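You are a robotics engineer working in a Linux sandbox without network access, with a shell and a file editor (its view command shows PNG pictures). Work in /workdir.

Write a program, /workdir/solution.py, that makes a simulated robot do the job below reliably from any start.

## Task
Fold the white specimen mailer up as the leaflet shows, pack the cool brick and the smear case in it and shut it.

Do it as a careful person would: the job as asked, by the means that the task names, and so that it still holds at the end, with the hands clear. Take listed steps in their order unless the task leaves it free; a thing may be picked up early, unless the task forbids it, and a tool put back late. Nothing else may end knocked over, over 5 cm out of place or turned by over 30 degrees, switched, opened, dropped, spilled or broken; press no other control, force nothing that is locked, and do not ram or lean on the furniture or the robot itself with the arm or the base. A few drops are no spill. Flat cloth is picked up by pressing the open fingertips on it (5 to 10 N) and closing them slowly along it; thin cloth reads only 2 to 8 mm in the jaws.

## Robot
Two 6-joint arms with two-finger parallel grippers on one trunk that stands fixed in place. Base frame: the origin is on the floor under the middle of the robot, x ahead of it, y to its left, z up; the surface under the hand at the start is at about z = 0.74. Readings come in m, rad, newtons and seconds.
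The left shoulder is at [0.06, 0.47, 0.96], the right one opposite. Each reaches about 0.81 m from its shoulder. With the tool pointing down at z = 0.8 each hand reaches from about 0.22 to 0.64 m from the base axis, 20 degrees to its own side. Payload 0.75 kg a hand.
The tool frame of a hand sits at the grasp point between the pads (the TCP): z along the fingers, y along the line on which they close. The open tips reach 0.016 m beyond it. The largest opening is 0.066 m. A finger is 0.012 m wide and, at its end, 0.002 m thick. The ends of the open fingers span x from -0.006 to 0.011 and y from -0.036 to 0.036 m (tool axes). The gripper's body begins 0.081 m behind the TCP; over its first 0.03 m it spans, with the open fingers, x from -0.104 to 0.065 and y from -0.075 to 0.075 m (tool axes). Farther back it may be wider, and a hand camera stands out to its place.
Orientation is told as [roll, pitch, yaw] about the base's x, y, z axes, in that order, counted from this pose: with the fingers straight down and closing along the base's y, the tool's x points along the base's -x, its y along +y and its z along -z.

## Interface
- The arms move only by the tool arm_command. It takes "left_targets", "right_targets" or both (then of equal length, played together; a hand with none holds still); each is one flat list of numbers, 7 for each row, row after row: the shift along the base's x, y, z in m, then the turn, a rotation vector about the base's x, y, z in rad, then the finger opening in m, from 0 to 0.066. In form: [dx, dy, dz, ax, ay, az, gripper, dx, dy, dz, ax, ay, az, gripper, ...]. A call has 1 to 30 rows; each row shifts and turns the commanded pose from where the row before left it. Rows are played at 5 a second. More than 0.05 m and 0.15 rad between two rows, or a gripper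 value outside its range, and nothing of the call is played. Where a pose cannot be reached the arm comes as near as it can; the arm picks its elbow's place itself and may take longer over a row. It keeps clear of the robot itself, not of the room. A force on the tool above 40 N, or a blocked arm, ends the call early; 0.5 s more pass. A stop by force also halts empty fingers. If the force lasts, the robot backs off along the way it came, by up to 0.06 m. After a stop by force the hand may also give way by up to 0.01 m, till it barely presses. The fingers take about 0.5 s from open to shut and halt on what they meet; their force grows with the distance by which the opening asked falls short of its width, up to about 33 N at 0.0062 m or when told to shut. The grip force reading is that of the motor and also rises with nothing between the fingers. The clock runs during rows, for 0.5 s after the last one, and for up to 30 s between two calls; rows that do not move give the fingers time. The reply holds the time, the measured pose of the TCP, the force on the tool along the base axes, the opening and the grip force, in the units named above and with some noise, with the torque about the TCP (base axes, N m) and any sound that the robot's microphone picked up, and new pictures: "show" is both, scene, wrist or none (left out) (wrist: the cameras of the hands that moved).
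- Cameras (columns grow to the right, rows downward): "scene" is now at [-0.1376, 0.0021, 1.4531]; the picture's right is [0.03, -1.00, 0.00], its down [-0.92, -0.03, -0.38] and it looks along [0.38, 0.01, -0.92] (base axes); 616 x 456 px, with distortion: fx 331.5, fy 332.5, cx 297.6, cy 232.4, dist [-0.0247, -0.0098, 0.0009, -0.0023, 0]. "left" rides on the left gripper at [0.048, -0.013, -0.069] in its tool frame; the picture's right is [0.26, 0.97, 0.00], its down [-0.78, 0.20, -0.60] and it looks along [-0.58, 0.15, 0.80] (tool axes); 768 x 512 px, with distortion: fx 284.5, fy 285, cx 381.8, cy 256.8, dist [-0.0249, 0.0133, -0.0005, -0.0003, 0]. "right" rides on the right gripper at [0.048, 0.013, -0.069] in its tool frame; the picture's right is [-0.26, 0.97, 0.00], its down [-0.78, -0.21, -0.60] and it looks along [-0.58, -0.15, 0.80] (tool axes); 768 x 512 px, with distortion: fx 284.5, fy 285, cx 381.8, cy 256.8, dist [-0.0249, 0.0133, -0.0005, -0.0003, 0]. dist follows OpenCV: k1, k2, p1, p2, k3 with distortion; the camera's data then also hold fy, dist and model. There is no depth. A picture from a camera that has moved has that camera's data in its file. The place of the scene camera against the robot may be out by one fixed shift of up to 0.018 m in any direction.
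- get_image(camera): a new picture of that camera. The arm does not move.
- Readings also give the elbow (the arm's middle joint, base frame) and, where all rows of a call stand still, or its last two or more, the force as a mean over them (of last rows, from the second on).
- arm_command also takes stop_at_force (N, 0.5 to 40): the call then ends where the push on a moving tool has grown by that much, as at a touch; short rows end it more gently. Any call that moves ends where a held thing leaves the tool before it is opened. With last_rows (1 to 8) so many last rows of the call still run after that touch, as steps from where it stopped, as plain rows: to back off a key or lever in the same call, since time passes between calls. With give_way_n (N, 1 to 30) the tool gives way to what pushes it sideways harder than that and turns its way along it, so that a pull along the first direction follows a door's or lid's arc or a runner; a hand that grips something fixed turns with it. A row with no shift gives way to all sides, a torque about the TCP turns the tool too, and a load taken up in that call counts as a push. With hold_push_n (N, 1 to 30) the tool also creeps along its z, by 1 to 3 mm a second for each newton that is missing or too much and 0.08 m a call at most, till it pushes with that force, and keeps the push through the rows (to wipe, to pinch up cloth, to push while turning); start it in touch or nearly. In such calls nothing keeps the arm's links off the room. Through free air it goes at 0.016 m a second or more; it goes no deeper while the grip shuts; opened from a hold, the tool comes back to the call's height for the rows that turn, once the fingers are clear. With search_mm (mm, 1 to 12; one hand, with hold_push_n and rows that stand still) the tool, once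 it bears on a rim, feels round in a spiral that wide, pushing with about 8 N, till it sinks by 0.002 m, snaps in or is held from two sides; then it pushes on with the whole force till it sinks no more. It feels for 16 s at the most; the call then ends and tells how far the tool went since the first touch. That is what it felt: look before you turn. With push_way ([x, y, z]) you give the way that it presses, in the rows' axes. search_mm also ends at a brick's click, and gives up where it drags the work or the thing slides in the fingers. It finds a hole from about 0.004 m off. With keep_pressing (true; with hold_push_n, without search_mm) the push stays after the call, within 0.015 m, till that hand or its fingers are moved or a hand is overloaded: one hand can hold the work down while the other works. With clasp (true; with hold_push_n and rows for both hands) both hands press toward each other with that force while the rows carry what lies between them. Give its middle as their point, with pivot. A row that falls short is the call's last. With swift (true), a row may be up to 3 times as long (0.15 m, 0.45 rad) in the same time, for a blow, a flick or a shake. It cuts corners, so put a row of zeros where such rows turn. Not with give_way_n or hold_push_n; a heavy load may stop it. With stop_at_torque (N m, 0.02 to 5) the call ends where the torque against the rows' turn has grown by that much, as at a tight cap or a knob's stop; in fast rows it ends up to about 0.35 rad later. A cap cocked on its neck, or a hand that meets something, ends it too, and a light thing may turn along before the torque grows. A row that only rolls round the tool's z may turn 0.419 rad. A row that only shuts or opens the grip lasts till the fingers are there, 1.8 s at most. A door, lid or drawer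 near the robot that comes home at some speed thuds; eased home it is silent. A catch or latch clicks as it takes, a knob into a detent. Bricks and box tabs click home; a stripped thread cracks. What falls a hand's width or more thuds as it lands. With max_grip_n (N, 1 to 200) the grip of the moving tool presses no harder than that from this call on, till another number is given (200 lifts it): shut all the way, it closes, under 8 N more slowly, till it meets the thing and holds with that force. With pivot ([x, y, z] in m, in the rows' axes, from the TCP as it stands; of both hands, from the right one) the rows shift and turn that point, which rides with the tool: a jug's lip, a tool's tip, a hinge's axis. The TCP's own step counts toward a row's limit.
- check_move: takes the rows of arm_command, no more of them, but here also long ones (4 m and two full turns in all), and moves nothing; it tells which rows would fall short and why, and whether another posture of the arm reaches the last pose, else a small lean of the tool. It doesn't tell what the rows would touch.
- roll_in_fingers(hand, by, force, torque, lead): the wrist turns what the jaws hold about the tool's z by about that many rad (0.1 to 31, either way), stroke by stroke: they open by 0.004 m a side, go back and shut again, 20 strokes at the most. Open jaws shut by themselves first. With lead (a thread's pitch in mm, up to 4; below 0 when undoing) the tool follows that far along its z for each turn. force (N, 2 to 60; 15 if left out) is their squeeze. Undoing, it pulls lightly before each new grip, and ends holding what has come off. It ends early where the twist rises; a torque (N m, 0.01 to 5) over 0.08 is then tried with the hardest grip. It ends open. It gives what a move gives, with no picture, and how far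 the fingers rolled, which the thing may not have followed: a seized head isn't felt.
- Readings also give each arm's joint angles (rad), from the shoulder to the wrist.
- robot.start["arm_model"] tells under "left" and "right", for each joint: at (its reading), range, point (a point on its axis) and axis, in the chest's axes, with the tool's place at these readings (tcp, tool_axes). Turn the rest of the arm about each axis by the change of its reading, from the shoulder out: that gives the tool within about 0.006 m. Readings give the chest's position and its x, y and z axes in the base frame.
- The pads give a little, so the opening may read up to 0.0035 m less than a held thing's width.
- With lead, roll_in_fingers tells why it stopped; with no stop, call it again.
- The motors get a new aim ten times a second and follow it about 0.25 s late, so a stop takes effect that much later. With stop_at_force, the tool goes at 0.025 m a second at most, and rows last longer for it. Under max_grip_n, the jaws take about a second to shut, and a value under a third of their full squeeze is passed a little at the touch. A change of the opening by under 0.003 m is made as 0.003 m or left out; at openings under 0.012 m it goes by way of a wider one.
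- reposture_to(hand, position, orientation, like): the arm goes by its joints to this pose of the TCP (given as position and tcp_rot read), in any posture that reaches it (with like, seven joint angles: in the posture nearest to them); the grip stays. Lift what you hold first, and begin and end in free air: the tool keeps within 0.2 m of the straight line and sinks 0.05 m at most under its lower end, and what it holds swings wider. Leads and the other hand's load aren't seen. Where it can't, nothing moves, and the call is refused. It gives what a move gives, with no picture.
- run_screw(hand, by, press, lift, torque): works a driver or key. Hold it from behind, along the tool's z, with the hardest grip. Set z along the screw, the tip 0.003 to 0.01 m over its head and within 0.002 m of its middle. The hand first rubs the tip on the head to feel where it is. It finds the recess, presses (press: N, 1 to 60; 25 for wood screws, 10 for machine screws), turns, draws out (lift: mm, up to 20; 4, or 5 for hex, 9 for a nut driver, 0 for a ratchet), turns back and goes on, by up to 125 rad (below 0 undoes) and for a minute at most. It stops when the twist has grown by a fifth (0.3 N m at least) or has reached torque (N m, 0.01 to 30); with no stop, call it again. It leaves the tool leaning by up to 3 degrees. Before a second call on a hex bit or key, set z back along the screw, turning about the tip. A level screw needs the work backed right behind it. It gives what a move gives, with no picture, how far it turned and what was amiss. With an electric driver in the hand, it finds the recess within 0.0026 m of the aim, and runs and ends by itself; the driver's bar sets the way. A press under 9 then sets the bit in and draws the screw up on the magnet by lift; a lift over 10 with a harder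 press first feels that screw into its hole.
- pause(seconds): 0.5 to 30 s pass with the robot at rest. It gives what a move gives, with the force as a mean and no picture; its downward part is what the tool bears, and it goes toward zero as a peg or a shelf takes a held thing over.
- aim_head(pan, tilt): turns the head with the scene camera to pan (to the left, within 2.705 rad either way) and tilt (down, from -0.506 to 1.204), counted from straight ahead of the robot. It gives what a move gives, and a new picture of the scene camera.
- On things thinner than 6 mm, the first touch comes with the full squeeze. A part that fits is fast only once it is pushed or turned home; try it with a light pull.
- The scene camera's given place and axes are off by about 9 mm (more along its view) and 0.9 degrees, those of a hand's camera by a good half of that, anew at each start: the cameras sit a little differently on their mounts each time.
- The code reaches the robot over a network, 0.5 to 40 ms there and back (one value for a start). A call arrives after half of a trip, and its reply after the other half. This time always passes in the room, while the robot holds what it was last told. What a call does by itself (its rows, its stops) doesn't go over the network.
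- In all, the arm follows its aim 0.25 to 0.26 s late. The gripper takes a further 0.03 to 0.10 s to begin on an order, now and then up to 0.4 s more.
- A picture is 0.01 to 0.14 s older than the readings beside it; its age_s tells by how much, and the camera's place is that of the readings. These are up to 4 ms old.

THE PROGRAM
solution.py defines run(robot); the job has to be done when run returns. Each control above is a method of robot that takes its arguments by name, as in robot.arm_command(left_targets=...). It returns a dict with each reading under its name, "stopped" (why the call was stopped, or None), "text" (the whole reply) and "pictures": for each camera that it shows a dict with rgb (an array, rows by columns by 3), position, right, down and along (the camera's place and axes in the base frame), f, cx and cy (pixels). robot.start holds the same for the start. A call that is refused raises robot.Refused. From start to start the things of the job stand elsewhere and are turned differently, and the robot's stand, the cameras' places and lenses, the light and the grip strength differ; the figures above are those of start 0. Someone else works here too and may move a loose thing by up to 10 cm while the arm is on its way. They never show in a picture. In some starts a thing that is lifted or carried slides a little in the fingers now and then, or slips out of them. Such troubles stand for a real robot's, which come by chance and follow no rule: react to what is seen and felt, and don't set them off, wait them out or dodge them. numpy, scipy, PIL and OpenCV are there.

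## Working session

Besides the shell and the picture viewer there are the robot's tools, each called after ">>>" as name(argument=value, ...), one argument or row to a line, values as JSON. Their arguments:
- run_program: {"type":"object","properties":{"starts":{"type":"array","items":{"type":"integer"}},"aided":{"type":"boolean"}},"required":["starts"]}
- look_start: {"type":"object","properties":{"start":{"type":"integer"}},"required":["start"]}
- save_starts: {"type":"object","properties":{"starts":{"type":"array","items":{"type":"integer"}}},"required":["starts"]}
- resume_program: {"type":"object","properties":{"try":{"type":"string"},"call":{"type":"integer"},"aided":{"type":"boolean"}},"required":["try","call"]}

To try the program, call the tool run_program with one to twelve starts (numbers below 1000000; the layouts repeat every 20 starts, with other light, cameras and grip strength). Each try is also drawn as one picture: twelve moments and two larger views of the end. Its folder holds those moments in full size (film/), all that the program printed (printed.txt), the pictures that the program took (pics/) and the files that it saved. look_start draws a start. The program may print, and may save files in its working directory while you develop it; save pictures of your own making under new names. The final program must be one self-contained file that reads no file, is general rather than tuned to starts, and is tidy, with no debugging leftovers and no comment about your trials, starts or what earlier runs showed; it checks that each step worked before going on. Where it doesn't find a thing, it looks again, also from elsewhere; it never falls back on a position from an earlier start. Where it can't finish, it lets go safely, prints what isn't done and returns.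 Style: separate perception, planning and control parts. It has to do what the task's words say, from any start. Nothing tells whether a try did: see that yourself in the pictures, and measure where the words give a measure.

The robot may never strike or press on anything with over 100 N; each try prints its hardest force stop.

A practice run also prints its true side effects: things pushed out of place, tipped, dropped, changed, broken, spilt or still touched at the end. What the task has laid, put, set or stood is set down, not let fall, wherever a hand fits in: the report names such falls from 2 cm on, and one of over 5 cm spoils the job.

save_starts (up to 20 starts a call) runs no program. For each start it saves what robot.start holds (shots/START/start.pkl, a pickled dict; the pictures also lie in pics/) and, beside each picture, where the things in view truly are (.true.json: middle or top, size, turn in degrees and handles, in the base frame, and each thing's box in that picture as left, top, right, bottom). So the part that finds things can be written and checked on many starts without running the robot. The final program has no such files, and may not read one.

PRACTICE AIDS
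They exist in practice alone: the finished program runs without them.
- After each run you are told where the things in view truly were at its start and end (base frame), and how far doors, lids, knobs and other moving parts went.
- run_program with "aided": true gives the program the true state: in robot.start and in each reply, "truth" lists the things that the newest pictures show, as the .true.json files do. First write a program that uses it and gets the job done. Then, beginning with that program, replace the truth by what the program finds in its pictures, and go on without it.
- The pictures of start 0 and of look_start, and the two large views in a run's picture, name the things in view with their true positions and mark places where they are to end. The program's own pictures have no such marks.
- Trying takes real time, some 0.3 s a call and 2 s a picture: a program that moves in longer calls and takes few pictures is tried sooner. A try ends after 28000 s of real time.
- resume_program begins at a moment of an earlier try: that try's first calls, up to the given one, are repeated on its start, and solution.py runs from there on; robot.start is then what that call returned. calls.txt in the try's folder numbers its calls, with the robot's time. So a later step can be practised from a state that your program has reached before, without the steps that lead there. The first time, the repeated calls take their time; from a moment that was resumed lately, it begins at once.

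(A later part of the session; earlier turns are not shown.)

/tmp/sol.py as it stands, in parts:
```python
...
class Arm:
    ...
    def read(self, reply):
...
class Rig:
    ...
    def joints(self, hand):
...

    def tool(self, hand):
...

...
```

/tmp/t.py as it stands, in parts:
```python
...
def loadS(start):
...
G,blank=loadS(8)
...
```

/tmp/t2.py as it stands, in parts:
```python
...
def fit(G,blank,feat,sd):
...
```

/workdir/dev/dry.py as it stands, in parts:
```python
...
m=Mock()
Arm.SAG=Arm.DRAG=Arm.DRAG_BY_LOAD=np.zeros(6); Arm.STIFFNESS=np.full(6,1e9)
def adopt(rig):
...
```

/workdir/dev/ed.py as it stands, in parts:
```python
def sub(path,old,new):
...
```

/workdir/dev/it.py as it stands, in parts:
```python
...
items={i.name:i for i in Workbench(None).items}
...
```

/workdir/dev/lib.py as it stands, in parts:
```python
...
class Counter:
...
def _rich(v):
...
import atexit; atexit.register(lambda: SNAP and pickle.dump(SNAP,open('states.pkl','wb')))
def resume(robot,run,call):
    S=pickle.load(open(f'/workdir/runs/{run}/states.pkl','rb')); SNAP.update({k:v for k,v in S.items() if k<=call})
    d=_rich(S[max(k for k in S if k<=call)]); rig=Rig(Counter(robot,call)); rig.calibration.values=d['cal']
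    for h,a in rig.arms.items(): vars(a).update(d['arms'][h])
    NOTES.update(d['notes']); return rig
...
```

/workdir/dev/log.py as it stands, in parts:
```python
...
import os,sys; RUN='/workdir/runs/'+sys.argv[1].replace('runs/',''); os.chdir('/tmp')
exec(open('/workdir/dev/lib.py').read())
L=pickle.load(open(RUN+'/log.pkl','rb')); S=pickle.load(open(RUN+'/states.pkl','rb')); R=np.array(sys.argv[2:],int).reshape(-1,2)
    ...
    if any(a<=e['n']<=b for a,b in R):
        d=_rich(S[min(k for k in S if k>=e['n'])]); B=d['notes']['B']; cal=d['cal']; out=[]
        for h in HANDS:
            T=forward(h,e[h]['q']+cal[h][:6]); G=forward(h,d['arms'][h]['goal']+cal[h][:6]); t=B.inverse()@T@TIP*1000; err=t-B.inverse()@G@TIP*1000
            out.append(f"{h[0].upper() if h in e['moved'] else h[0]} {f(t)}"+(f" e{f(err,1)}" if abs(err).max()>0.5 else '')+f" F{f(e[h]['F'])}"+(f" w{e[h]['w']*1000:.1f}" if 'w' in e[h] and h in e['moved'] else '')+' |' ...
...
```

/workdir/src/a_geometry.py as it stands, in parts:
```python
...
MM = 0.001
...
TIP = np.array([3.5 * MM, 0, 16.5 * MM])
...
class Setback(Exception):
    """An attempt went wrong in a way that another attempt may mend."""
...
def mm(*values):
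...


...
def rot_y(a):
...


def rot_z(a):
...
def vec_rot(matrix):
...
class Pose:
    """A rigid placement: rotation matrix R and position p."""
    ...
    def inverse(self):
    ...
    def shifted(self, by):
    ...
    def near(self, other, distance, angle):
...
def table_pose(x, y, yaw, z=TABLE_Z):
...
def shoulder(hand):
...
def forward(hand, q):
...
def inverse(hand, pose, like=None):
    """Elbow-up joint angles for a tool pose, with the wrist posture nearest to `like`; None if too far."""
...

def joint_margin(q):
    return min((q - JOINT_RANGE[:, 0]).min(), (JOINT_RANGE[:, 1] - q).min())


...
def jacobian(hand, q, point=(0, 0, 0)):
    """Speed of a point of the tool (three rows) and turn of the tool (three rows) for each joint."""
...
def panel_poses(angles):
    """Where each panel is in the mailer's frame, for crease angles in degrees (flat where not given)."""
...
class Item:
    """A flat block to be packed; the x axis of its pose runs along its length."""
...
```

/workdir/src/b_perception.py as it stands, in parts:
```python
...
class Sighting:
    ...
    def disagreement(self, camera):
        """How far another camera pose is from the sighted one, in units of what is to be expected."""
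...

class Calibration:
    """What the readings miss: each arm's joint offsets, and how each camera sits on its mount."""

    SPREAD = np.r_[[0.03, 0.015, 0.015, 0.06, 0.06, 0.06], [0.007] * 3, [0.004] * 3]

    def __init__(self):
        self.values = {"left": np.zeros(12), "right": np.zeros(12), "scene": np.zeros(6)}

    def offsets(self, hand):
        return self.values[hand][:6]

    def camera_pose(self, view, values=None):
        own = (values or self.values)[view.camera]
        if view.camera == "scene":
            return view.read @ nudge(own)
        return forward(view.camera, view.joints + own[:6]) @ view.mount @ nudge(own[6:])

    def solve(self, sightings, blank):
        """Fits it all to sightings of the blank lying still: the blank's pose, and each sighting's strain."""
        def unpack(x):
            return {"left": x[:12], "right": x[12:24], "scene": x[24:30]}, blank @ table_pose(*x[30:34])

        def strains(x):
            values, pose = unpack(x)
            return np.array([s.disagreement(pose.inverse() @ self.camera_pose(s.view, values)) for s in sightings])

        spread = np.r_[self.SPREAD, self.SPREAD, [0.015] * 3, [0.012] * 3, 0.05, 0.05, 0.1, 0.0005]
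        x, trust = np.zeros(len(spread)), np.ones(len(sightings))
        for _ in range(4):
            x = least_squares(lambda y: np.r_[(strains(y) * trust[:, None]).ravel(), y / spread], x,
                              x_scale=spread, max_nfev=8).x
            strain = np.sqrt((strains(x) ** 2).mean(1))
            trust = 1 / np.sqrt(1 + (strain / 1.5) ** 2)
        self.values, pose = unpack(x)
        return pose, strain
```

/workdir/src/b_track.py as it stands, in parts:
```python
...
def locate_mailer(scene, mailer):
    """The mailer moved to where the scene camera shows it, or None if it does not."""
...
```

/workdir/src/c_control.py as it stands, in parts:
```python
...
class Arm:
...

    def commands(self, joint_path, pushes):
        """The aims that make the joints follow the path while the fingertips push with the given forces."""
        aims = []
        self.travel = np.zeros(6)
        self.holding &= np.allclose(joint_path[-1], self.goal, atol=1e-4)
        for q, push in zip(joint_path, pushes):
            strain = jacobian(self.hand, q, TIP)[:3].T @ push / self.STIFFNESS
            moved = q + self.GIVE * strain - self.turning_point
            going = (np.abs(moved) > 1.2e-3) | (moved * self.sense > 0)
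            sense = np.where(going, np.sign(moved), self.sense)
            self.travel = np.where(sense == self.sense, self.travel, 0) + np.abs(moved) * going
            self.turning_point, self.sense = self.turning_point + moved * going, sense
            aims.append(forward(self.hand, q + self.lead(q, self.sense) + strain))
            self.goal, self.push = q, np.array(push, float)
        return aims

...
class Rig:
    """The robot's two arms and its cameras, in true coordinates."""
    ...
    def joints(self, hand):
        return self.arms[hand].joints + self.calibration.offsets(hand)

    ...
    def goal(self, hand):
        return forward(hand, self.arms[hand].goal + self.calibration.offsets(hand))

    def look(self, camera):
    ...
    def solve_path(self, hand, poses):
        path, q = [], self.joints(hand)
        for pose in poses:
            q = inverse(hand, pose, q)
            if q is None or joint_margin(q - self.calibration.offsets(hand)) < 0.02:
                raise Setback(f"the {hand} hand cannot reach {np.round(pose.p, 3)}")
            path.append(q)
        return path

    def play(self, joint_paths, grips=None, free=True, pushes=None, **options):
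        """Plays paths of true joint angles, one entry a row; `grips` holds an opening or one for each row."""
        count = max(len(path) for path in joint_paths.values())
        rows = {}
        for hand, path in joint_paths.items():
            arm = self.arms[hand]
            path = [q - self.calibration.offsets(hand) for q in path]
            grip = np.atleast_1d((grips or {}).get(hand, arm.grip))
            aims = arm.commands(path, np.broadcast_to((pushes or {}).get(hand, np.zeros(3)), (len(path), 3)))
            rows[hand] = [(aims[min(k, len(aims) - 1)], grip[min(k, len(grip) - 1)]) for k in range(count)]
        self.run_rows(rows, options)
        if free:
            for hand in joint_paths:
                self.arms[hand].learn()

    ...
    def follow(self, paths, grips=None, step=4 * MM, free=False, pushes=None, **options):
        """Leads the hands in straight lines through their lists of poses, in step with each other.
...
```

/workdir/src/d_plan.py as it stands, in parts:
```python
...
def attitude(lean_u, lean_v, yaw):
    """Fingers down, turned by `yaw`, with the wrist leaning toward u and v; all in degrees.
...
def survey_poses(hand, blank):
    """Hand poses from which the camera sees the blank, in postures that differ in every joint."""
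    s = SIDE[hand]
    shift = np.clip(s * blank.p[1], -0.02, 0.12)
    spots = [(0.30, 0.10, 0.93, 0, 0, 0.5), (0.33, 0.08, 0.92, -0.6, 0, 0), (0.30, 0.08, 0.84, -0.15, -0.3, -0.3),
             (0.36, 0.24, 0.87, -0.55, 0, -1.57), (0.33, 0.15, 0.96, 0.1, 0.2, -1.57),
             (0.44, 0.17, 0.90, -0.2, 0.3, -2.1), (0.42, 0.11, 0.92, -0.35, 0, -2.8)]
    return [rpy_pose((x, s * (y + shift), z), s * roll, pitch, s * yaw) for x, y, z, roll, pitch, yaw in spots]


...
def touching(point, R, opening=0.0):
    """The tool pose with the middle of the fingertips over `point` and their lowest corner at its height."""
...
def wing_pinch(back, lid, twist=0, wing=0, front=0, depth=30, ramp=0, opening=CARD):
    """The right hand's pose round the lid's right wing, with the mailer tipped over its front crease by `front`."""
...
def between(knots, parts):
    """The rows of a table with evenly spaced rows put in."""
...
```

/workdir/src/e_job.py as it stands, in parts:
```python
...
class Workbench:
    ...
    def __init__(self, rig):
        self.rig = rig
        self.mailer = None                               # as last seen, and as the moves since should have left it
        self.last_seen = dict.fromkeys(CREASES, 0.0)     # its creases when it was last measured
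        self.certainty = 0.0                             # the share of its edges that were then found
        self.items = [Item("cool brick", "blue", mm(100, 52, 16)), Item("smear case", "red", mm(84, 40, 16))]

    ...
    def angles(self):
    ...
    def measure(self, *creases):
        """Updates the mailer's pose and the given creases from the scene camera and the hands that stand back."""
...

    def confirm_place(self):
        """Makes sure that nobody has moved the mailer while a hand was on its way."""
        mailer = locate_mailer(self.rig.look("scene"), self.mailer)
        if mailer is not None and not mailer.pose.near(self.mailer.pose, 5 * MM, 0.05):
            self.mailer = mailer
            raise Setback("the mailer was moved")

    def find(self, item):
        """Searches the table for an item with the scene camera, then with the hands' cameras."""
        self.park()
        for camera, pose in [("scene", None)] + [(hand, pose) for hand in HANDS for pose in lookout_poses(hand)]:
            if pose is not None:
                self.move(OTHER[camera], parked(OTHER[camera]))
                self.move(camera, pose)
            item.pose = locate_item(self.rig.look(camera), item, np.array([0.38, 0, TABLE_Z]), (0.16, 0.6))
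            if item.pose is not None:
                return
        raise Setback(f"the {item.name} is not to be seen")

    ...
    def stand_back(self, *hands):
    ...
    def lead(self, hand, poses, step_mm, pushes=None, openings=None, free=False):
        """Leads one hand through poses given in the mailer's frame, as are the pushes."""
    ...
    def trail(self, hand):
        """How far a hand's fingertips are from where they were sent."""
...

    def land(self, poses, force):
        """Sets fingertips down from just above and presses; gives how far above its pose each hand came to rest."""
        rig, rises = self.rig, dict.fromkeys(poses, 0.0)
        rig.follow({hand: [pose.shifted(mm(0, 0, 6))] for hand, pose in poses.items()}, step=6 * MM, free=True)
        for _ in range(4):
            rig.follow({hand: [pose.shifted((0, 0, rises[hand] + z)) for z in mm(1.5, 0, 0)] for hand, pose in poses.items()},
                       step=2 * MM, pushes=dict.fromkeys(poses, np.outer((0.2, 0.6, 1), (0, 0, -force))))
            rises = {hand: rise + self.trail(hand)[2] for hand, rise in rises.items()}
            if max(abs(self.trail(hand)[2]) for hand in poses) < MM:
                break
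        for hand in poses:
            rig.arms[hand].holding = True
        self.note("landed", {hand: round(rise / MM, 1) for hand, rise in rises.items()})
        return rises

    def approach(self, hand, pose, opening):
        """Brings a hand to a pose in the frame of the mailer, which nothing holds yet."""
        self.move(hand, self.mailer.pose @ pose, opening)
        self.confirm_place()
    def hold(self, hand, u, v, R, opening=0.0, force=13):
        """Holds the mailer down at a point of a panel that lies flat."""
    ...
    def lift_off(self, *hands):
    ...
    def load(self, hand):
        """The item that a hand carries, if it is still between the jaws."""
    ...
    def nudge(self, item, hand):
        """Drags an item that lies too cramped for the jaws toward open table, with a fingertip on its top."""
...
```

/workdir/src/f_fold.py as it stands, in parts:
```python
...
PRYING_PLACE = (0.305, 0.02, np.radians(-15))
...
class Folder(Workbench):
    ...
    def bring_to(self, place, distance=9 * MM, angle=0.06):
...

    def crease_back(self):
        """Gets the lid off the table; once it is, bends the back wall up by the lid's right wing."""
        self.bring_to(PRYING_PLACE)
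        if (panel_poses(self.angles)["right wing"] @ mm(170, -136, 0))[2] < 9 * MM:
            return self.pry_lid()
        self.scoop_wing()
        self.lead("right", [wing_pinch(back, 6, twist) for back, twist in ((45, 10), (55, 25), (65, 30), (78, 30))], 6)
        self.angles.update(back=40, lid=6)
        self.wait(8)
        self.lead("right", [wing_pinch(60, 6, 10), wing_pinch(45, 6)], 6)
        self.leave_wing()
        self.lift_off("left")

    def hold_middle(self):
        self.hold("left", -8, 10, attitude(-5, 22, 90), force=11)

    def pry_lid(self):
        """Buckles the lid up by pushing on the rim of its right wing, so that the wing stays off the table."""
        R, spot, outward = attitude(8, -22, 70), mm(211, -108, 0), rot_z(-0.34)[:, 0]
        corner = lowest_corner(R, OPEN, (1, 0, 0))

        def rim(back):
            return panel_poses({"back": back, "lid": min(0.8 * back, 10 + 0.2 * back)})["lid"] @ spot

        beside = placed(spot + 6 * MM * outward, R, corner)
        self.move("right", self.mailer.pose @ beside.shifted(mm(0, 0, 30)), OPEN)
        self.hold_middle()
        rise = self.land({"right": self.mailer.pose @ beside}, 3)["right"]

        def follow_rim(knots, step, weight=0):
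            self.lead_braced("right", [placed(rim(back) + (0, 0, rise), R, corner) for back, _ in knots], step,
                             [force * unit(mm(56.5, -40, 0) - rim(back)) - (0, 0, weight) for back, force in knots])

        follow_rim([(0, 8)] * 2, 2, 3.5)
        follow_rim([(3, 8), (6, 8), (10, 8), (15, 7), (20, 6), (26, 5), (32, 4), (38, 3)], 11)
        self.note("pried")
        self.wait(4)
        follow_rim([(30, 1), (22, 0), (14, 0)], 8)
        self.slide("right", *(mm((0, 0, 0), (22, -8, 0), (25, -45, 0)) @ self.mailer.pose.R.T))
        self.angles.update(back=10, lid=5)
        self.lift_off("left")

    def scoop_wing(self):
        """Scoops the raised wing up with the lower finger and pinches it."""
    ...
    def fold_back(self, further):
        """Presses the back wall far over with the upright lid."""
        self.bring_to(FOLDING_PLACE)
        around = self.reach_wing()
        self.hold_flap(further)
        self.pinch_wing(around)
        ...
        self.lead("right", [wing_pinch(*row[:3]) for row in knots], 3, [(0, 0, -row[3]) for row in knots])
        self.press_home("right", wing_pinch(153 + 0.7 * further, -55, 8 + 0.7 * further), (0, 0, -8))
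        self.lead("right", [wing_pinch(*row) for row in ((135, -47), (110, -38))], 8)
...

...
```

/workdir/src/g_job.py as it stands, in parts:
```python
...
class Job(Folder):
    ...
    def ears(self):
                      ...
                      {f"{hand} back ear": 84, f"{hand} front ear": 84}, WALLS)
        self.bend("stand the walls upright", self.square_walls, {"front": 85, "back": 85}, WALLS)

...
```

```bash
cd /workdir && cat > /tmp/t3.py <<'EOF'
exec(open('/tmp/t2.py').read().split("M={")[0])
def chain(h,q,E):
    s=-SIDE[h]; N=lambda k:nudge(E[k]) if k in E else Pose()
    return (Pose(shoulder(h))@N(0)@Pose(R=rot_z(s*q[0]))@N(1)@Pose(R=rot_y(q[1]))@N(2)@Pose(UPPER_ARM,rot_y(q[2]))@N(3)@Pose((0,0,FOREARM),rot_z(s*q[3]))@N(4)@Pose(R=rot_y(q[4]))@N(5)@Pose(R=rot_z(s*q[5]))@Pose((0,0,WRIST_TO_TCP)))
six=[0.02]*3+[0.005]*3
M={f'at{k}':(lambda v,q,e,k=k:chain(v.camera,q,{k:e}),six) for k in range(6)}
for start in (8,15,10,13,1):
    G,blank=loadS(start)
    for k,(f,sd) in M.items():
        x,s,c,b=fit(G,blank,f,sd); print(start,k,round(c),s[1:8].max().round(1),s[8:].max().round(1),b.round(1),(x[34:]*1000).round(0))
EOF
python3 /tmp/t3.py; python3 - <<'EOF'
import pickle
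for n in (8,15,10):
    s=pickle.load(open(f'/workdir/shots/{n}/start.pkl','rb')); print({k:v for k,v in s.items() if 'chest' in k}); 
print(s['arm_model']['left'])
EOF
```

```text
8 at0 568 6.6 0.7 [267.6 -26.2 739.9] [ 7.  5. -2. -1.  0.  2.  1. -1.  3.  1. -1.  0.]
8 at1 449 4.9 0.6 [264.1 -23.7 739.9] [-7. 21.  2. -8. -9.  3.  0. -2.  5.  1. -0. -0.]
8 at2 333 3.6 0.7 [267.2 -27.3 739.1] [ -3.   7. -15.   2.  -7.  -1.   3.   0.  -5.  -1.  -1.  -1.]
8 at3 442 5.1 0.7 [266.6 -26.  740.5] [11. -8.  7. -2. -7. -2. -1.  2. -1. -0. -1. -0.]
8 at4 527 6.0 0.6 [267.  -24.7 739.9] [ 7.  5.  7.  0. -1. -2.  0. -0. -1. -0.  0.  1.]
8 at5 497 6.1 0.8 [266.8 -25.1 739.5] [ 7.  4.  2.  4. -1.  0. -1. -1.  4. -0.  0. -1.]
15 at0 27 0.6 0.5 [340.2 -28.2 740. ] [-2. 22. -1. -0.  1. -1. -1. -1.  3. -1. -0. -1.]
15 at1 98 2.2 0.5 [340.8 -28.2 740. ] [-16.   2.  -2.  -2.   2.   2.  -2.  -4.   4.   0.  -1.  -2.]
15 at2 114 2.3 0.8 [341.5 -29.5 739.8] [  2.  -4. -16.   1.   5.  -0.   2.  -1.  -5.  -1.  -1.  -1.]
15 at3 181 2.9 0.6 [341.3 -28.4 740.3] [ 4. -7.  2. -1.  5. -1. -0.  3. -1.  0. -1.  0.]
15 at4 171 3.0 0.7 [340.2 -27.8 740.4] [ 3.  2.  2. -1.  3. -2. -2. -2. -1. -0.  0.  0.]
15 at5 121 2.0 1.0 [341.6 -30.  740.2] [ 8.  2.  1. -3.  4.  2. -1. -2.  2.  1. -0.  4.]
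10 at0 30 0.8 0.6 [331.  -73.1 740. ] [-4.  1.  9.  0.  4. -1.  6.  0. -1.  1. -4. -1.]
10 at1 55 1.0 0.9 [330.8 -73.4 740. ] [-4. -1.  9. -3.  1. -2.  5. -0. -1. -3. -2. -2.]
10 at2 80 1.3 1.2 [333.1 -73.9 740.4] [-4. -4.  2.  0.  3. -1.  5. -2. -2. -1. -3. -1.]
10 at3 89 1.2 1.3 [332.8 -74.  741.1] [ 3. -4. -7.  0.  3. -1. -4. -1.  3.  1. -4. -1.]
10 at4 112 1.4 1.3 [331.9 -73.3 741.6] [ 4.  3. -7. -1.  1. -2. -4. -1.  3.  0. -2. -2.]
10 at5 143 1.9 1.8 [333.2 -73.7 741. ] [ 3.  3.  0.  0.  1. -1. -4. -1. -5.  1. -2.  2.]
13 at0 35 0.6 0.6 [357.7  35.1 740. ] [-1. -5.  6.  1.  3. -0.  6.  7. -5.  2. -5. -1.]
13 at1 69 0.8 1.3 [356.3  34.7 740. ] [ 2. -2.  6. -2.  1. -2.  9. -2. -6. -5. -2. -1.]
13 at2 97 1.2 1.6 [359.   36.6 740.2] [-3. -1.  7. -1.  2. -1.  3. -3.  4. -1. -5. -1.]
13 at3 119 1.0 1.8 [358.5  35.9 740.9] [ 1.  2. -4.  0.  2. -0. -3.  1.  7. -0. -5. -1.]
13 at4 128 1.0 1.9 [357.3  35.7 741.2] [ 3.  1. -4. -1. -0. -1. -4. -0.  7. -0. -2. -2.]
13 at5 135 1.7 1.7 [358.8  36.8 740.6] [ 0.  1.  6.  2. -0. -0. -6. -1. -2.  0. -2.  5.]
1 at0 31 0.4 0.6 [303.3  47.9 740. ] [  4.   1.  -5.  -1.  -1.   0.   0. -10.  -5.   3.  -2.  -0.]
1 at1 50 0.6 1.2 [303.1  47.7 740. ] [ 1.  2. -6.  0. -0.  0. -7. -0. -6. -0. -1. -2.]
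1 at2 52 0.6 1.1 [303.   47.7 740.1] [-0.  2.  2.  0. -0.  0.  1.  1. -6. -0.  1. -1.]
1 at3 67 0.5 1.4 [303.4  48.3 740.1] [-1. -0.  3. -0. -0. -0.  1.  1.  2. -0.  1.  0.]
1 at4 65 0.6 1.3 [303.4  48.6 740.1] [ 0. -4.  3. -0. -0. -0.  0.  2.  2.  0.  1.  1.]
1 at5 48 0.6 1.0 [302.9  47.7 740.1] [ 0. -4. -3. -0. -0.  1.  2.  2.  1.  2.  1.  3.]
{'chest position': [-0.0, -0.0001, 0.9601], 'chest axes': [[1.0, -0.0004, 0.0], [0.0004, 1.0, 0.0], [0.0, 0.0, 1.0]]}
{'chest position': [-0.0, 0.0002, 0.9599], 'chest axes': [[1.0, -0.0004, 0.0], [0.0004, 1.0, 0.0], [0.0, 0.0, 1.0]]}
{'chest position': [-0.0, 0.0001, 0.96], 'chest axes': [[1.0, -0.0004, 0.0], [0.0004, 1.0, 0.0], [0.0, 0.0, 1.0]]}
{'at': [0.95487, 0.51417, 0.00017, 0.96045, 0.00122, 1.68372, 0.94998], 'range': [[-3.05433, 3.05433], [-1.81514, 1.22173], [0.0, 0.0], [0.03491, 3.10669], [-3.05433, 3.05433], [-1.8326, 2.19911], [-3.05433, 3.05433]], 'point': [[0.06, 0.47, -0.0481], [0.06, 0.47, 0.0], [0.06, 0.47, 0.0], [0.1752, 0.3073, 0.2319], [0.2902, 0.1448, 0.2511], [0.3477, 0.0635, 0.2607], [0.3466, 0.0649, 0.156]], 'axis': [[0.0, 0.0, -1.0], [0.8162, 0.5778, 0.0], [0.0, 0.0, 0.0], [0.8162, 0.5778, 0.0], [-0.5751, 0.8124, -0.096], [0.8163, 0.5777, -0.0013], [0.0107, -0.013, 0.9999]], 'slides': [False, False, False, False, False, False, False], 'tcp': [0.3457, 0.0661, 0.061], 'tool_axes': [[-0.9999, 0.0041, 0.01], [0.0042, 0.9999, 0.013], [-0.0099, 0.013, -0.9999]]}
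```

```bash
cd /workdir && cat > /tmp/t4.py <<'EOF'
exec(open('/tmp/t3.py').read().split("M={f")[0])
T={8:(0.270,-0.028),15:(0.341,-0.029),10:(0.331,-0.074),13:(0.358,0.034),1:(0.300,0.050)}
for start in (8,15,10):
    G,blank=loadS(start)
    x,s,c,b=fit(G,blank,lambda v,q,e:chain(v.camera,q,{0:e}),six)
    B=blank@table_pose(*x[30:34]); B=Pose((*T[start],0.74),B.R)
    for g in G[1:]:
        v=g.view; k=HANDS.index(v.camera); tool=B@g.camera@(v.mount@nudge(x[12*k+6:12*k+12])).inverse(); rd=forward(v.camera,v.joints)
        e=np.r_[tool.p-rd.p,vec_rot(tool.R@rd.R.T)]
        print(start,v.camera,(e*1000).round(1),np.linalg.norm(e[:3]*1000).round(1),(np.linalg.lstsq(jacobian(v.camera,v.joints),e,rcond=0.01)[0]*1000).round(0))
EOF
python3 /tmp/t4.py; grep -n "truly" /dev/null; ls runs/086_start8 | grep -v pkl; sed -n 1,30p runs/086_start8/calls.txt | tr '\n' ';'
```

```text
8 left [  5.    8.6  -4.3  68.7 -30.7 -44.2] 10.9 [  8.  16. -11. -64.  37. -18.]
8 left [ -3.5   4.  -11.5  59.2 -16.5 -72. ] 12.7 [  6.  24. -18. -66.  41. -15.]
8 left [  5.2   6.9  -6.3  73.  -28.4 -57.6] 10.7 [ -1.  21. -18. -56.  46. -33.]
8 left [  1.4   8.2  -2.1  64.4  10.5 -58.9] 8.6 [ 12.  27. -37. -65.  55.  -3.]
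8 left [  7.8   6.2  -0.8  82.5 -23.3 -30.5] 10.0 [  8.  33. -37. -66.  57. -20.]
8 left [  5.8   4.9   2.5  87.4  -8.9 -24.1] 8.0 [ 12.  49. -79. -72.  83. -22.]
8 left [ 3.2 12.6 -2.9 79.1 -8.4 11. ] 13.3 [ -1.   4.  20. -62.  30.  -6.]
8 right [  1.1  -0.7  -0.2   0.   -5.9 -29.8] 1.4 [-1. -2.  3. -6. -5. 31.]
8 right [  1.1  -1.2  -0.2  -3.   17.8 -24. ] 1.6 [-4.  1. -2. -4.  5. 30.]
8 right [  0.5  -0.6   0.1  10.7   4.8 -24.1] 0.8 [-3. -3.  5.  3. -7. 21.]
8 right [  2.4  -0.9  -0.5 -23.5  -5.4 -23.5] 2.6 [-0.  4. -8. -9.  1. 33.]
8 right [  1.8  -0.5  -0.2   5.4 -14.5 -27. ] 1.9 [-2. -2.  4. -6. -9. 30.]
8 right [  2.1   0.   -0.1  -1.3 -19.6 -25.7] 2.1 [-0.  1. -2. -7. -6. 31.]
8 right [  1.2   0.7   0.4  -5.8 -21.1 -27.6] 1.4 [ 3.  0. -2. -9. -4. 34.]
15 left [  2.2   3.2   4.1  13.6  -2.3 -30.3] 5.6 [ -4.  -2. -10.  -9.  23. -32.]
15 left [ -2.4   0.8   1.2   6.2  -4.9 -46.5] 2.8 [ -3.   1.  -9.   1.  31. -42.]
15 left [  0.1  -0.4   3.6  15.3  -4.7 -36.6] 3.6 [ -0.  -3. -11.   7.  22. -47.]
15 left [ -0.2   3.1   1.4   7.7   9.5 -38.7] 3.4 [  3.   7. -13. -18.  27. -25.]
15 left [  3.2   3.9   4.9  15.6   2.5 -23.9] 7.1 [ -7.  -2. -12.  -9.  22. -34.]
15 left [  1.    2.8   4.1  18.7   6.7 -20.2] 5.1 [ -0.   3. -16. -14.  25. -25.]
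15 left [ -0.7   4.    4.4  13.4   4.6 -12.7] 6.0 [ -0. -14.  16. -11.   9. -17.]
15 right [ -0.1   1.8  -0.1   8.1 -21.1  -8. ] 1.8 [  9.  -7.  11. -14. -22.  21.]
15 right [ -0.4   0.5  -0.3  -3.6  -9.3 -13.6] 0.7 [  9.  -5.   7. -13. -20.  22.]
15 right [ -1.6   3.    1.   17.  -10.9  -1.6] 3.6 [  8.  -5.   9. -14. -23.  24.]
15 right [  0.9   0.2  -1.9 -16.5 -22.9  -8.1] 2.1 [  7.  -6.   8. -14. -21.  22.]
15 right [  0.1   2.4  -0.2  10.1 -26.9  -5.9] 2.4 [ 10.  -8.  12. -15. -24.  25.]
15 right [  1.2   2.8   0.2   2.1 -30.6  -4.5] 3.1 [  9.  -6.   9. -15. -22.  24.]
15 right [  0.4   3.2   0.    0.3 -31.2  -9.2] 3.3 [ 10.  -7.  10. -15. -22.  25.]
10 left [ -2.7   6.4   2.7 -23.6  71.1  47.2] 7.5 [-34. -14.  13.  76.  18.  -8.]
10 left [  4.5   3.7   7.3 -41.3  66.4  48.4] 9.3 [-36.  -7.   1.  85.  32. -15.]
10 left [ 2.8  9.   0.2 -9.7 60.6 77.4] 9.4 [-31.  -9.   4.  79.  24.  -6.]
10 left [ -0.7   0.2   7.7 -49.9  53.9  55.4] 7.7 [-35.  -4.   0.  72.  27.  -8.]
10 left [ -4.8   6.9   0.5 -25.5  69.6  50.3] 8.5 [-33. -13.  11.  74.  19.  -2.]
10 left [ -4.    6.8   0.8 -38.   64.   48.1] 7.9 [-33. -12.  12.  74.  19.  -0.]
10 left [ -1.5   8.1   2.8 -33.2  66.9  20.1] 8.7 [-32.  -9.   4.  73.  23.  -1.]
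10 right [-1.7  0.1  0.3 29.2 13.9 33. ] 1.8 [-12. -12.  16.  32. -18. -57.]
10 right [  2.7  -1.3   3.3  26.9 -17.9  14. ] 4.5 [-16.  -8.  10.  42.  -4. -67.]
10 right [ 0.2 -1.3  1.2 14.5  2.2 21.1] 1.8 [-12. -10.  12.  41. -17. -65.]
10 right [ 1.3  1.5 -0.  54.7  0.7 18.8] 1.9 [-14.  -3.   5.  29. -11. -58.]
10 right [-1.6 -0.1 -0.7 28.6 25.6 34.9] 1.8 [-15. -11.  12.  34. -17. -58.]
10 right [-1.1  0.2 -1.8 35.8 25.1 32.4] 2.1 [-12. -10.  16.  31. -22. -53.]
10 right [-1.6  0.4 -0.5 38.3 25.8 35.7] 1.7 [-10. -15.  22.  30. -23. -50.]
calls.txt
film
film.png
pics
printed.txt
solution.py
1 3.6 s arm_command;2 6.6 s arm_command;3 7.8 s aim_head;4 8.8 s pause;5 8.8 s get_image;6 12.9 s arm_command;7 13.9 s pause;8 13.9 s get_image;9 16.8 s arm_command;10 17.8 s pause;11 17.9 s get_image;12 20.2 s arm_command;13 21.2 s pause;14 21.2 s get_image;15 25.5 s arm_command;16 26.5 s pause;17 26.5 s get_image;18 29.2 s arm_command;19 30.2 s pause;20 30.2 s get_image;21 32.5 s arm_command;22 33.5 s pause;23 33.6 s get_image;24 36.6 s arm_command;25 37.6 s pause;26 37.6 s get_image;27 43.3 s arm_command;28 46.9 s arm_command;29 47.9 s pause;30 47.9 s get_image;
```

```bash
cd /workdir && cat > /tmp/t4.py <<'EOF'
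exec(open('/tmp/t3.py').read().split("M={f")[0])
f=lambda v,q,e:chain(v.camera,q,{0:e})
for start in (8,15,10,13,1):
    G,blank=loadS(start); G=[g for g in G if g.view.camera=='scene' or g.view.joints[2]>0.5]
    used=_rich(pickle.load(open(f'/workdir/runs/086_start{start}/states.pkl','rb'))[100])['cal']
    x,s,c,b=fit(G,blank,f,[0.012,0.012,0.001,0.004,0.004,0.004]); print(start,round(c),s.round(1),b.round(1),(x[34:]*1000).round(0))
    out=[]
    for h,P in [('left',table_pose(0.305,0.02,-0.26)@touching(mm(-8,10,2.8),attitude(-5,22,90))),('left',table_pose(0.405,0,0)@touching(mm(-78,-20,2.8),attitude(-22,10,-90))),('left',table_pose(0.405,0,0)@touching(mm(0,175,2.8),attitude(0,28,90),OPEN)),('left',table_pose(0.405,0,0)@touching(mm(-16,37,2.8),attitude(0,19,90))),('right',table_pose(0.405,0,0)@touching(mm(0,-120,2.8),attitude(0,-28,-90),OPEN))]:
        k=HANDS.index(h); q=inverse(h,P)-used[h][:6]
        out.append(((P@TIP-chain(h,q+x[12*k:12*k+6],{0:x[34+6*k:40+6*k]})@TIP)*1000).round(1))
    print('   ',*out)
EOF
python3 /tmp/t4.py
```

```text
8 31 [0.1 0.6 0.4 0.3 0.5 0.5 0.5 0.2 0.3 0.3 0.2 0.3 0.4 0.7] [265.9 -24.  740. ] [10. -8. -0. -0. -1.  0.  0. -1.  0.  1.  0.  0.]
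    [-0.8 -1.6 -1.1] [-0.3 -1.9 -0.5] [-0.7 -1.3 -3.2] [-0.6 -1.1 -2.2] [ 0.5 -1.3 -0.4]Traceback (most recent call last):
  File "/tmp/t4.py", line 5, in <module>
    used=_rich(pickle.load(open(f'/workdir/runs/086_start{start}/states.pkl','rb'))[100])['cal']
               ~~~~~~~~~~~~~~~~~~~~~~~~~~~~~~~~~~~~~~~~~~~~~~~~~~~~~~~~~~~~~~~~~~~~^^^^^
KeyError: 100
```

```bash
cd /workdir && sed -i "s/\[100\])\['cal'\]/[52])['cal']/" /tmp/t4.py && python3 /tmp/t4.py
```

```text
8 31 [0.1 0.6 0.4 0.3 0.5 0.5 0.5 0.2 0.3 0.3 0.2 0.3 0.4 0.7] [265.9 -24.  740. ] [10. -8. -0. -0. -1.  0.  0. -1.  0.  1.  0.  0.]
    [-0.8 -1.6 -1.1] [-0.3 -1.9 -0.5] [-0.7 -1.3 -3.2] [-0.6 -1.1 -2.2] [ 0.5 -1.3 -0.4]
15 26 [0.  0.1 0.4 0.4 0.4 0.6 0.3 0.5 0.3 0.3 0.5 0.4 0.2 0.5] [340.2 -27.8 740. ] [-3. 21. -0.  0.  0. -1. -1. -1.  0. -1. -0. -1.]
    [ 3.   1.4 -0.2] [ 2.5  2.6 -1.5] [3.2 0.5 3.3] [2.4 1.  1.3] [ 0.1 -0.3  0.4]
10 30 [0.  0.8 0.5 0.6 0.3 0.4 0.4 0.5 0.2 0.3 0.2 0.5 0.4 0.6] [330.8 -73.5 740. ] [-3.  1.  0.  0.  4. -1.  6.  0. -0.  0. -4. -1.]
    [ 3.3 -1.   1.1] [ 3.7 -1.   1.1] [ 1.9 -0.2  1.6] [ 3.3 -0.5  1.4] [ 3.3 -1.5  1.2]
13 33 [0.2 0.6 0.4 0.3 0.4 0.4 0.5 0.3 0.3 0.3 0.4 0.3 0.4 0.4] [357.1  35.3 740. ] [-1. -5.  0.  1.  3. -0.  6.  7. -0.  1. -4. -1.]
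    [ 2.3 -0.3  1.2] [ 3.1 -0.5  1.6] [0.6 0.7 0.5] [2.4 0.4 1. ] [3.1 0.2 1.8]
1 29 [0.3 0.3 0.4 0.4 0.4 0.2 0.3 0.4 0.5 0.4 0.4 0.6 0.5 0.4] [303.   47.8 740. ] [  3.   1.  -0.  -1.  -1.   0.   1. -10.  -0.   2.  -1.  -1.]
    [ 0.3  0.2 -0.2] [ 0.5  0.2 -0.1] [ 0.3 -0.2 -0.4] [ 0.3  0.1 -0.3] [-1.4  0.3 -0.7]
```

```bash
cd /workdir && cat > /tmp/e4.py <<'EOF'
exec(open('/workdir/dev/ed.py').read())
between('b_perception.py','class Calibration:','        x, trust = np.zeros','''class Calibration:
    """What the readings miss: each arm's joint offsets, how its camera sits on its mount, and the arm on the trunk."""

    SPREAD = np.r_[[0.03, 0.015, 0.015, 0.06, 0.06, 0.06], [0.007] * 3, [0.004] * 3, [0.012, 0.012, 0.001], [0.003] * 3]

    def __init__(self):
        self.values = {"left": np.zeros(18), "right": np.zeros(18), "scene": np.zeros(6)}

    def stand(self, hand, values=None):
        root = Pose(shoulder(hand))
        return root @ nudge((values or self.values)[hand][12:]) @ root.inverse()

    def true_joints(self, hand, read):
        """The angles at which a faultless arm has its tool where this arm has it at the angles read."""
        return displaced(hand, read + self.values[hand][:6], self.stand(hand))

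    def read_joints(self, hand, true):
        return displaced(hand, true, self.stand(hand).inverse()) - self.values[hand][:6]

    def camera_pose(self, view, values=None):
        own = (values or self.values)[view.camera]
        if view.camera == "scene":
            return view.read @ nudge(own)
        return self.stand(view.camera, values) @ forward(view.camera, view.joints + own[:6]) @ view.mount @ nudge(own[6:12])

    def solve(self, sightings, blank):
        """Fits it all to sightings of the blank lying still: the blank's pose, and each sighting's strain."""
        def unpack(x):
            return {"left": x[:18], "right": x[18:36], "scene": x[36:42]}, blank @ table_pose(*x[42:])

        def strains(x):
            values, pose = unpack(x)
            return np.array([s.disagreement(pose.inverse() @ self.camera_pose(s.view, values)) for s in sightings])

        spread = np.r_[self.SPREAD, self.SPREAD, [0.015] * 3, [0.012] * 3, 0.05, 0.05, 0.1, 0.0005]
''')
sub('a_geometry.py','''def joint_margin(q):''','''def displaced(hand, q, change):
    """The joint angles next to q at which the tool's pose is changed as given; q itself if that is too far."""
    changed = inverse(hand, change @ forward(hand, q), q)
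    return q if changed is None else changed


def joint_margin(q):''')
sub('c_control.py','return self.arms[hand].joints + self.calibration.offsets(hand)','return self.calibration.true_joints(hand, self.arms[hand].joints)')
sub('c_control.py','forward(hand, self.arms[hand].goal + self.calibration.offsets(hand))','forward(hand, self.calibration.true_joints(hand, self.arms[hand].goal))')
sub('c_control.py','joint_margin(q - self.calibration.offsets(hand))','joint_margin(self.calibration.read_joints(hand, q))')
sub('c_control.py','[q - self.calibration.offsets(hand) for q in path]','[self.calibration.read_joints(hand, q) for q in path]')
sub('c_control.py','''    def commands(self, joint_path, pushes):''','''    def softness(self):
        """How far the fingertips sink for each newton of a downward push that nothing bears."""
        return (jacobian(self.hand, self.joints, TIP)[2] ** 2 / self.STIFFNESS).sum()

    def commands(self, joint_path, pushes):''')
sub('d_plan.py','(0.42, 0.11, 0.92, -0.35, 0, -2.8)','(0.40, 0.14, 0.92, -0.3, 0, -2.8)')
between('e_job.py','    def land(self, poses, force):','        for hand in poses:\n            rig.arms[hand].holding','''    def land(self, poses, force):
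        """Sets fingertips down from just above and presses; gives how far above its pose each hand came to rest."""
        rig, rises = self.rig, dict.fromkeys(poses, 0.0)

        def press(forces):
            rig.follow({hand: [pose.shifted((0, 0, rises[hand] + z)) for z in mm(1.5, 0, 0)] for hand, pose in poses.items()},
                       step=2 * MM, pushes={hand: np.outer((0.2, 0.6, 1), (0, 0, -forces[hand])) for hand in poses})

        rig.follow({hand: [pose.shifted(mm(0, 0, 6))] for hand, pose in poses.items()}, step=6 * MM, free=True)
        probing = {hand: max(force, 3 * MM / rig.arms[hand].softness()) for hand in poses}
        for _ in range(4):
            press(probing)
            rises = {hand: rise + self.trail(hand)[2] for hand, rise in rises.items()}
            if max(abs(self.trail(hand)[2]) for hand in poses) < MM:
                break
        if max(probing.values()) > force + 1:
            press(dict.fromkeys(poses, force))
''')
between('e_job.py','    def confirm_place(self):','    def find(self, item):','''    def confirm_place(self):
        """Makes sure that nobody has moved the mailer while a hand was on its way."""
        mailer = locate_mailer(self.rig.look("scene"), self.mailer)
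        if mailer is None:
            return
        known, self.last_glimpse = (self.mailer.pose, self.last_glimpse), mailer.pose
        if not any(mailer.pose.near(pose, 5 * MM, 0.05) for pose in known) or not mailer.pose.near(known[0], 15 * MM, 0.15):
            self.mailer = mailer
            raise Setback("the mailer was moved")

''')
sub('e_job.py','''        self.items = [Item(''','''        self.last_glimpse = Pose()                       # its pose when the scene camera last saw it alone
        self.items = [Item(''')
between('f_fold.py','    def crease_back(self):','        self.lead("right", [wing_pinch(back, 6, twist) for back','''    def crease_back(self):
        """Gets the lid off the table, then bends the back wall up by the lid's right wing.

        The lid is measured while the base is held down: a slightly creased blank can rock over onto its lid.
        """
        self.bring_to(PRYING_PLACE)
        self.hold("left", -8, 10, attitude(-5, 22, 90), force=11)
        for _ in range(6):
            self.stand_back("right")
            self.measure("back", "lid")
            if (panel_poses(self.angles)["right wing"] @ mm(170, -136, 0))[2] > 9 * MM:
                break
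            self.pry_lid()
        else:
            raise Setback("the lid stays on the table")
        self.scoop_wing()
''')
between('f_fold.py','    def hold_middle(self):','    def pry_lid','')
s=open('/workdir/src/f_fold.py').read().replace('        self.hold_middle()\n',''); open('/workdir/src/f_fold.py','w').write(s)
sub('f_fold.py','''        self.angles.update(back=10, lid=5)
        self.lift_off("left")
''','''        self.angles.update(back=10, lid=2)
''')
sub('f_fold.py','(32, 4), (38, 3)], 11)','(32, 4), (38, 3)], 6)')
sub('f_fold.py','wing_pinch(153 + 0.7 * further, -55, 8 + 0.7 * further)','wing_pinch(156 + further / 2, -55, 11 + further / 2)')
sub('g_job.py','{"front": 85, "back": 85}','{"front": 85, "back": 82}')
sub('/workdir/dev/lib.py',"rig=Rig(Counter(robot,call)); rig.calibration.values=d['cal']","rig=Rig(Counter(robot,call)); rig.calibration.values=padcal(d['cal'])")
sub('/workdir/dev/lib.py',"def resume(robot,run,call):","def padcal(c): return {k:(v if k=='scene' else np.r_[v,np.zeros(18-len(v))]) for k,v in c.items()}\ndef resume(robot,run,call):")
sub('/workdir/dev/log.py',"cal=d['cal']; out=[]","cal=Calibration(); cal.values=padcal(d['cal']); out=[]")
sub('/workdir/dev/log.py',"T=forward(h,e[h]['q']+cal[h][:6]); G=forward(h,d['arms'][h]['goal']+cal[h][:6])","T=forward(h,cal.true_joints(h,e[h]['q'])); G=forward(h,cal.true_joints(h,d['arms'][h]['goal']))")
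EOF
python3 /tmp/e4.py; grep -n "offsets(\|\['cal'\]" src/*.py dev/vt.py dev/it.py dev/dry.py; python3 - <<'EOF'
exec(open('/workdir/dev/lib.py').read())
for y in (-0.1,0.12): print([inverse('left',p).round(2)[[2,4]] for p in survey_poses('left',table_pose(.3,y,0))])
EOF
sed -i 's/^Arm.SAG=Arm.DRAG=Arm.DRAG_BY_LOAD=np.zeros(6);/Arm.softness=lambda s:1.0; Arm.SAG=Arm.DRAG=Arm.DRAG_BY_LOAD=np.zeros(6);/' dev/dry.py; python3 dev/dry.py 2>&1 | grep -E "hand|platform|leaflet|table|margin|pitch|reach |dry|Error|line|UNF|DONE|fold_back"; python3 dev/log.py 086_start13 186 200; python3 dev/log.py 086_start1 226 242
```

```text
[array([1.46, 1.29]), array([1.8 , 0.69]), array([1.82, 0.6 ]), array([1.5 , 1.56]), array([1.43, 1.47]), array([0.96, 1.69]), array([0.95, 1.74])]
[array([1.96, 1.14]), array([2.16, 0.78]), array([2.29, 0.41]), array([1.77, 1.5 ]), array([1.91, 1.29]), array([1.53, 1.4 ]), array([1.55, 1.46])]
  ! hold:204 land:181 left platform 5
  ! land:184 press:178 left platform 4
  ! crease_front:164 lift_off:228 left platform 4
  ! <lambda>:82 shut_lid:534 left platform -2
DONE
dry ok 380 calls 18.1 s
186 l -1,176,5 e-0.9,0.8,-0.3 F0,-2,25 | R 131,-107,97 e0.9,-0.7,-1.2 F-4,-1,1 w11.9 | 
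187 l -1,176,5 e-0.9,0.8,-0.3 F1,-1,25 | R 131,-107,97 e0.8,-0.8,-1.0 F-2,-1,1 w1.9 | 
188 l -2,175,5 e-2.5,0.2,-0.3 F-0,-0,26 | R 13,-113,117 e16.8,-6.0,9.6 F8,3,0 w2.6 | 
189 l -2,176,5 e-2.2,0.5,-0.4 F-1,0,23 | R 7,-109,100 e-3.0,-2.9,-1.1 F-6,-8,18 w2.0 | 
190 l -2,176,5 e-2.2,0.5,-0.4 F1,-1,24 | R -3,-109,96 e1.7,-2.2,5.6 F-3,-7,22 w2.0 | 
192 l -2,176,5 e-2.2,0.6,-0.4 F1,-0,23 | R -5,-109,94 e-0.2,-2.1,3.3 F-4,-6,20 w1.9 | 
194 l -2,176,5 e-2.2,0.6,-0.4 F0,-1,23 | R -6,-109,92 e-1.2,-2.0,1.2 F-4,-7,20 w1.9 | 
196 l -2,176,5 e-2.2,0.6,-0.4 F-2,0,26 | R -6,-108,93 e-1.1,-1.9,2.1 F-2,-7,6 w1.9 | 
198 l -2,176,5 e-2.0,0.9,-0.3 F-2,1,29 | R 60,-111,118 e3.3,-4.5,1.8 F-5,-4,6 w1.9 | 
199 l -2,176,5 e-2.0,0.8,-0.3 F-3,2,29 | R 58,-109,114 e1.8,-2.3,-2.0 F-3,-2,3 w62.1 | 
200 l -2,176,5 e-2.0,0.8,-0.3 F-2,2,29 | R 27,-175,156 F4,1,-4 w62.1 | 
226 l -1,177,5 e-1.0,1.7,-0.7 F2,-1,27 | R 131,-109,98 e0.8,-2.0,0.2 F-3,-1,2 w2.0 | 
227 l -1,176,5 e-1.3,1.2,-0.7 F3,-0,27 | R 13,-114,120 e17.0,-6.9,13.1 F7,0,3 w2.7 | 
228 l -1,177,4 e-1.1,1.6,-0.9 F2,-0,27 | R 10,-111,103 e-0.1,-4.7,1.6 F-8,-10,17 w2.4 | 
229 l -1,177,4 e-1.1,1.6,-0.9 F4,-1,25 | R -0,-111,99 e4.2,-4.1,8.0 F-4,-8,23 w2.0 | 
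231 l -1,177,4 e-1.1,1.7,-0.9 F2,-1,25 | R -2,-111,96 e2.3,-3.9,5.3 F-6,-8,21 w2.0 | 
233 l -1,177,4 e-1.1,1.7,-0.9 F2,-2,25 | R -4,-110,94 e0.8,-3.7,3.3 F-7,-8,25 w2.0 | 
235 l -1,177,4 e-1.1,1.7,-0.9 F1,-0,26 | R -5,-110,91 e-0.9,-3.6,0.3 F-5,-8,23 w2.0 | 
237 l -1,177,4 e-1.2,1.7,-0.9 F1,-0,29 | R -8,-110,87 e-3.2,-3.5,-3.6 F-3,-8,5 w2.0 | 
239 l -1,177,5 e-0.5,2.5,-0.7 F-1,0,28 | R 62,-111,118 e5.8,-4.8,1.9 F-4,-4,4 w2.0 | 
240 l -1,177,5 e-0.5,2.4,-0.7 F-1,1,28 | R 60,-108,116 e3.2,-1.6,-0.7 F-3,-2,2 w61.5 | 
241 l -1,177,5 e-0.6,2.4,-0.7 F-1,-0,28 | R 26,-176,158 F3,1,-3 w61.5 | 
242 L -1,178,29 F2,-1,-3 w65.6 | r 26,-176,158 F3,1,-4 | 
```

```bash
cd /workdir && ls && ls snaps | tail -3 && cat solution.py && wc -l src/*.py && cp -r src snaps/s076 && python3 dev/dry.py 2>&1 | grep -E "hand|platform|leaflet|table|margin|pitch|reach |dry|Error|line|UNF|DONE" | head -40
```

```text
dev
pics
runs
shots
snaps
solution.py
src
src_old1
start0
s074
s075
src_070
exec(open('/workdir/dev/lib.py').read())
def run(robot):
    dispatch(robot,{})
   366 src/a_geometry.py
   267 src/b_perception.py
   285 src/b_track.py
   236 src/c_control.py
   252 src/d_plan.py
   331 src/e_job.py
   543 src/f_fold.py
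   111 src/g_job.py
  2391 total
  ! hold:204 land:181 left platform 5
  ! land:184 press:178 left platform 4
  ! crease_front:164 lift_off:228 left platform 4
  ! <lambda>:82 shut_lid:534 left platform -2
DONE
dry ok 380 calls 19.6 s
```

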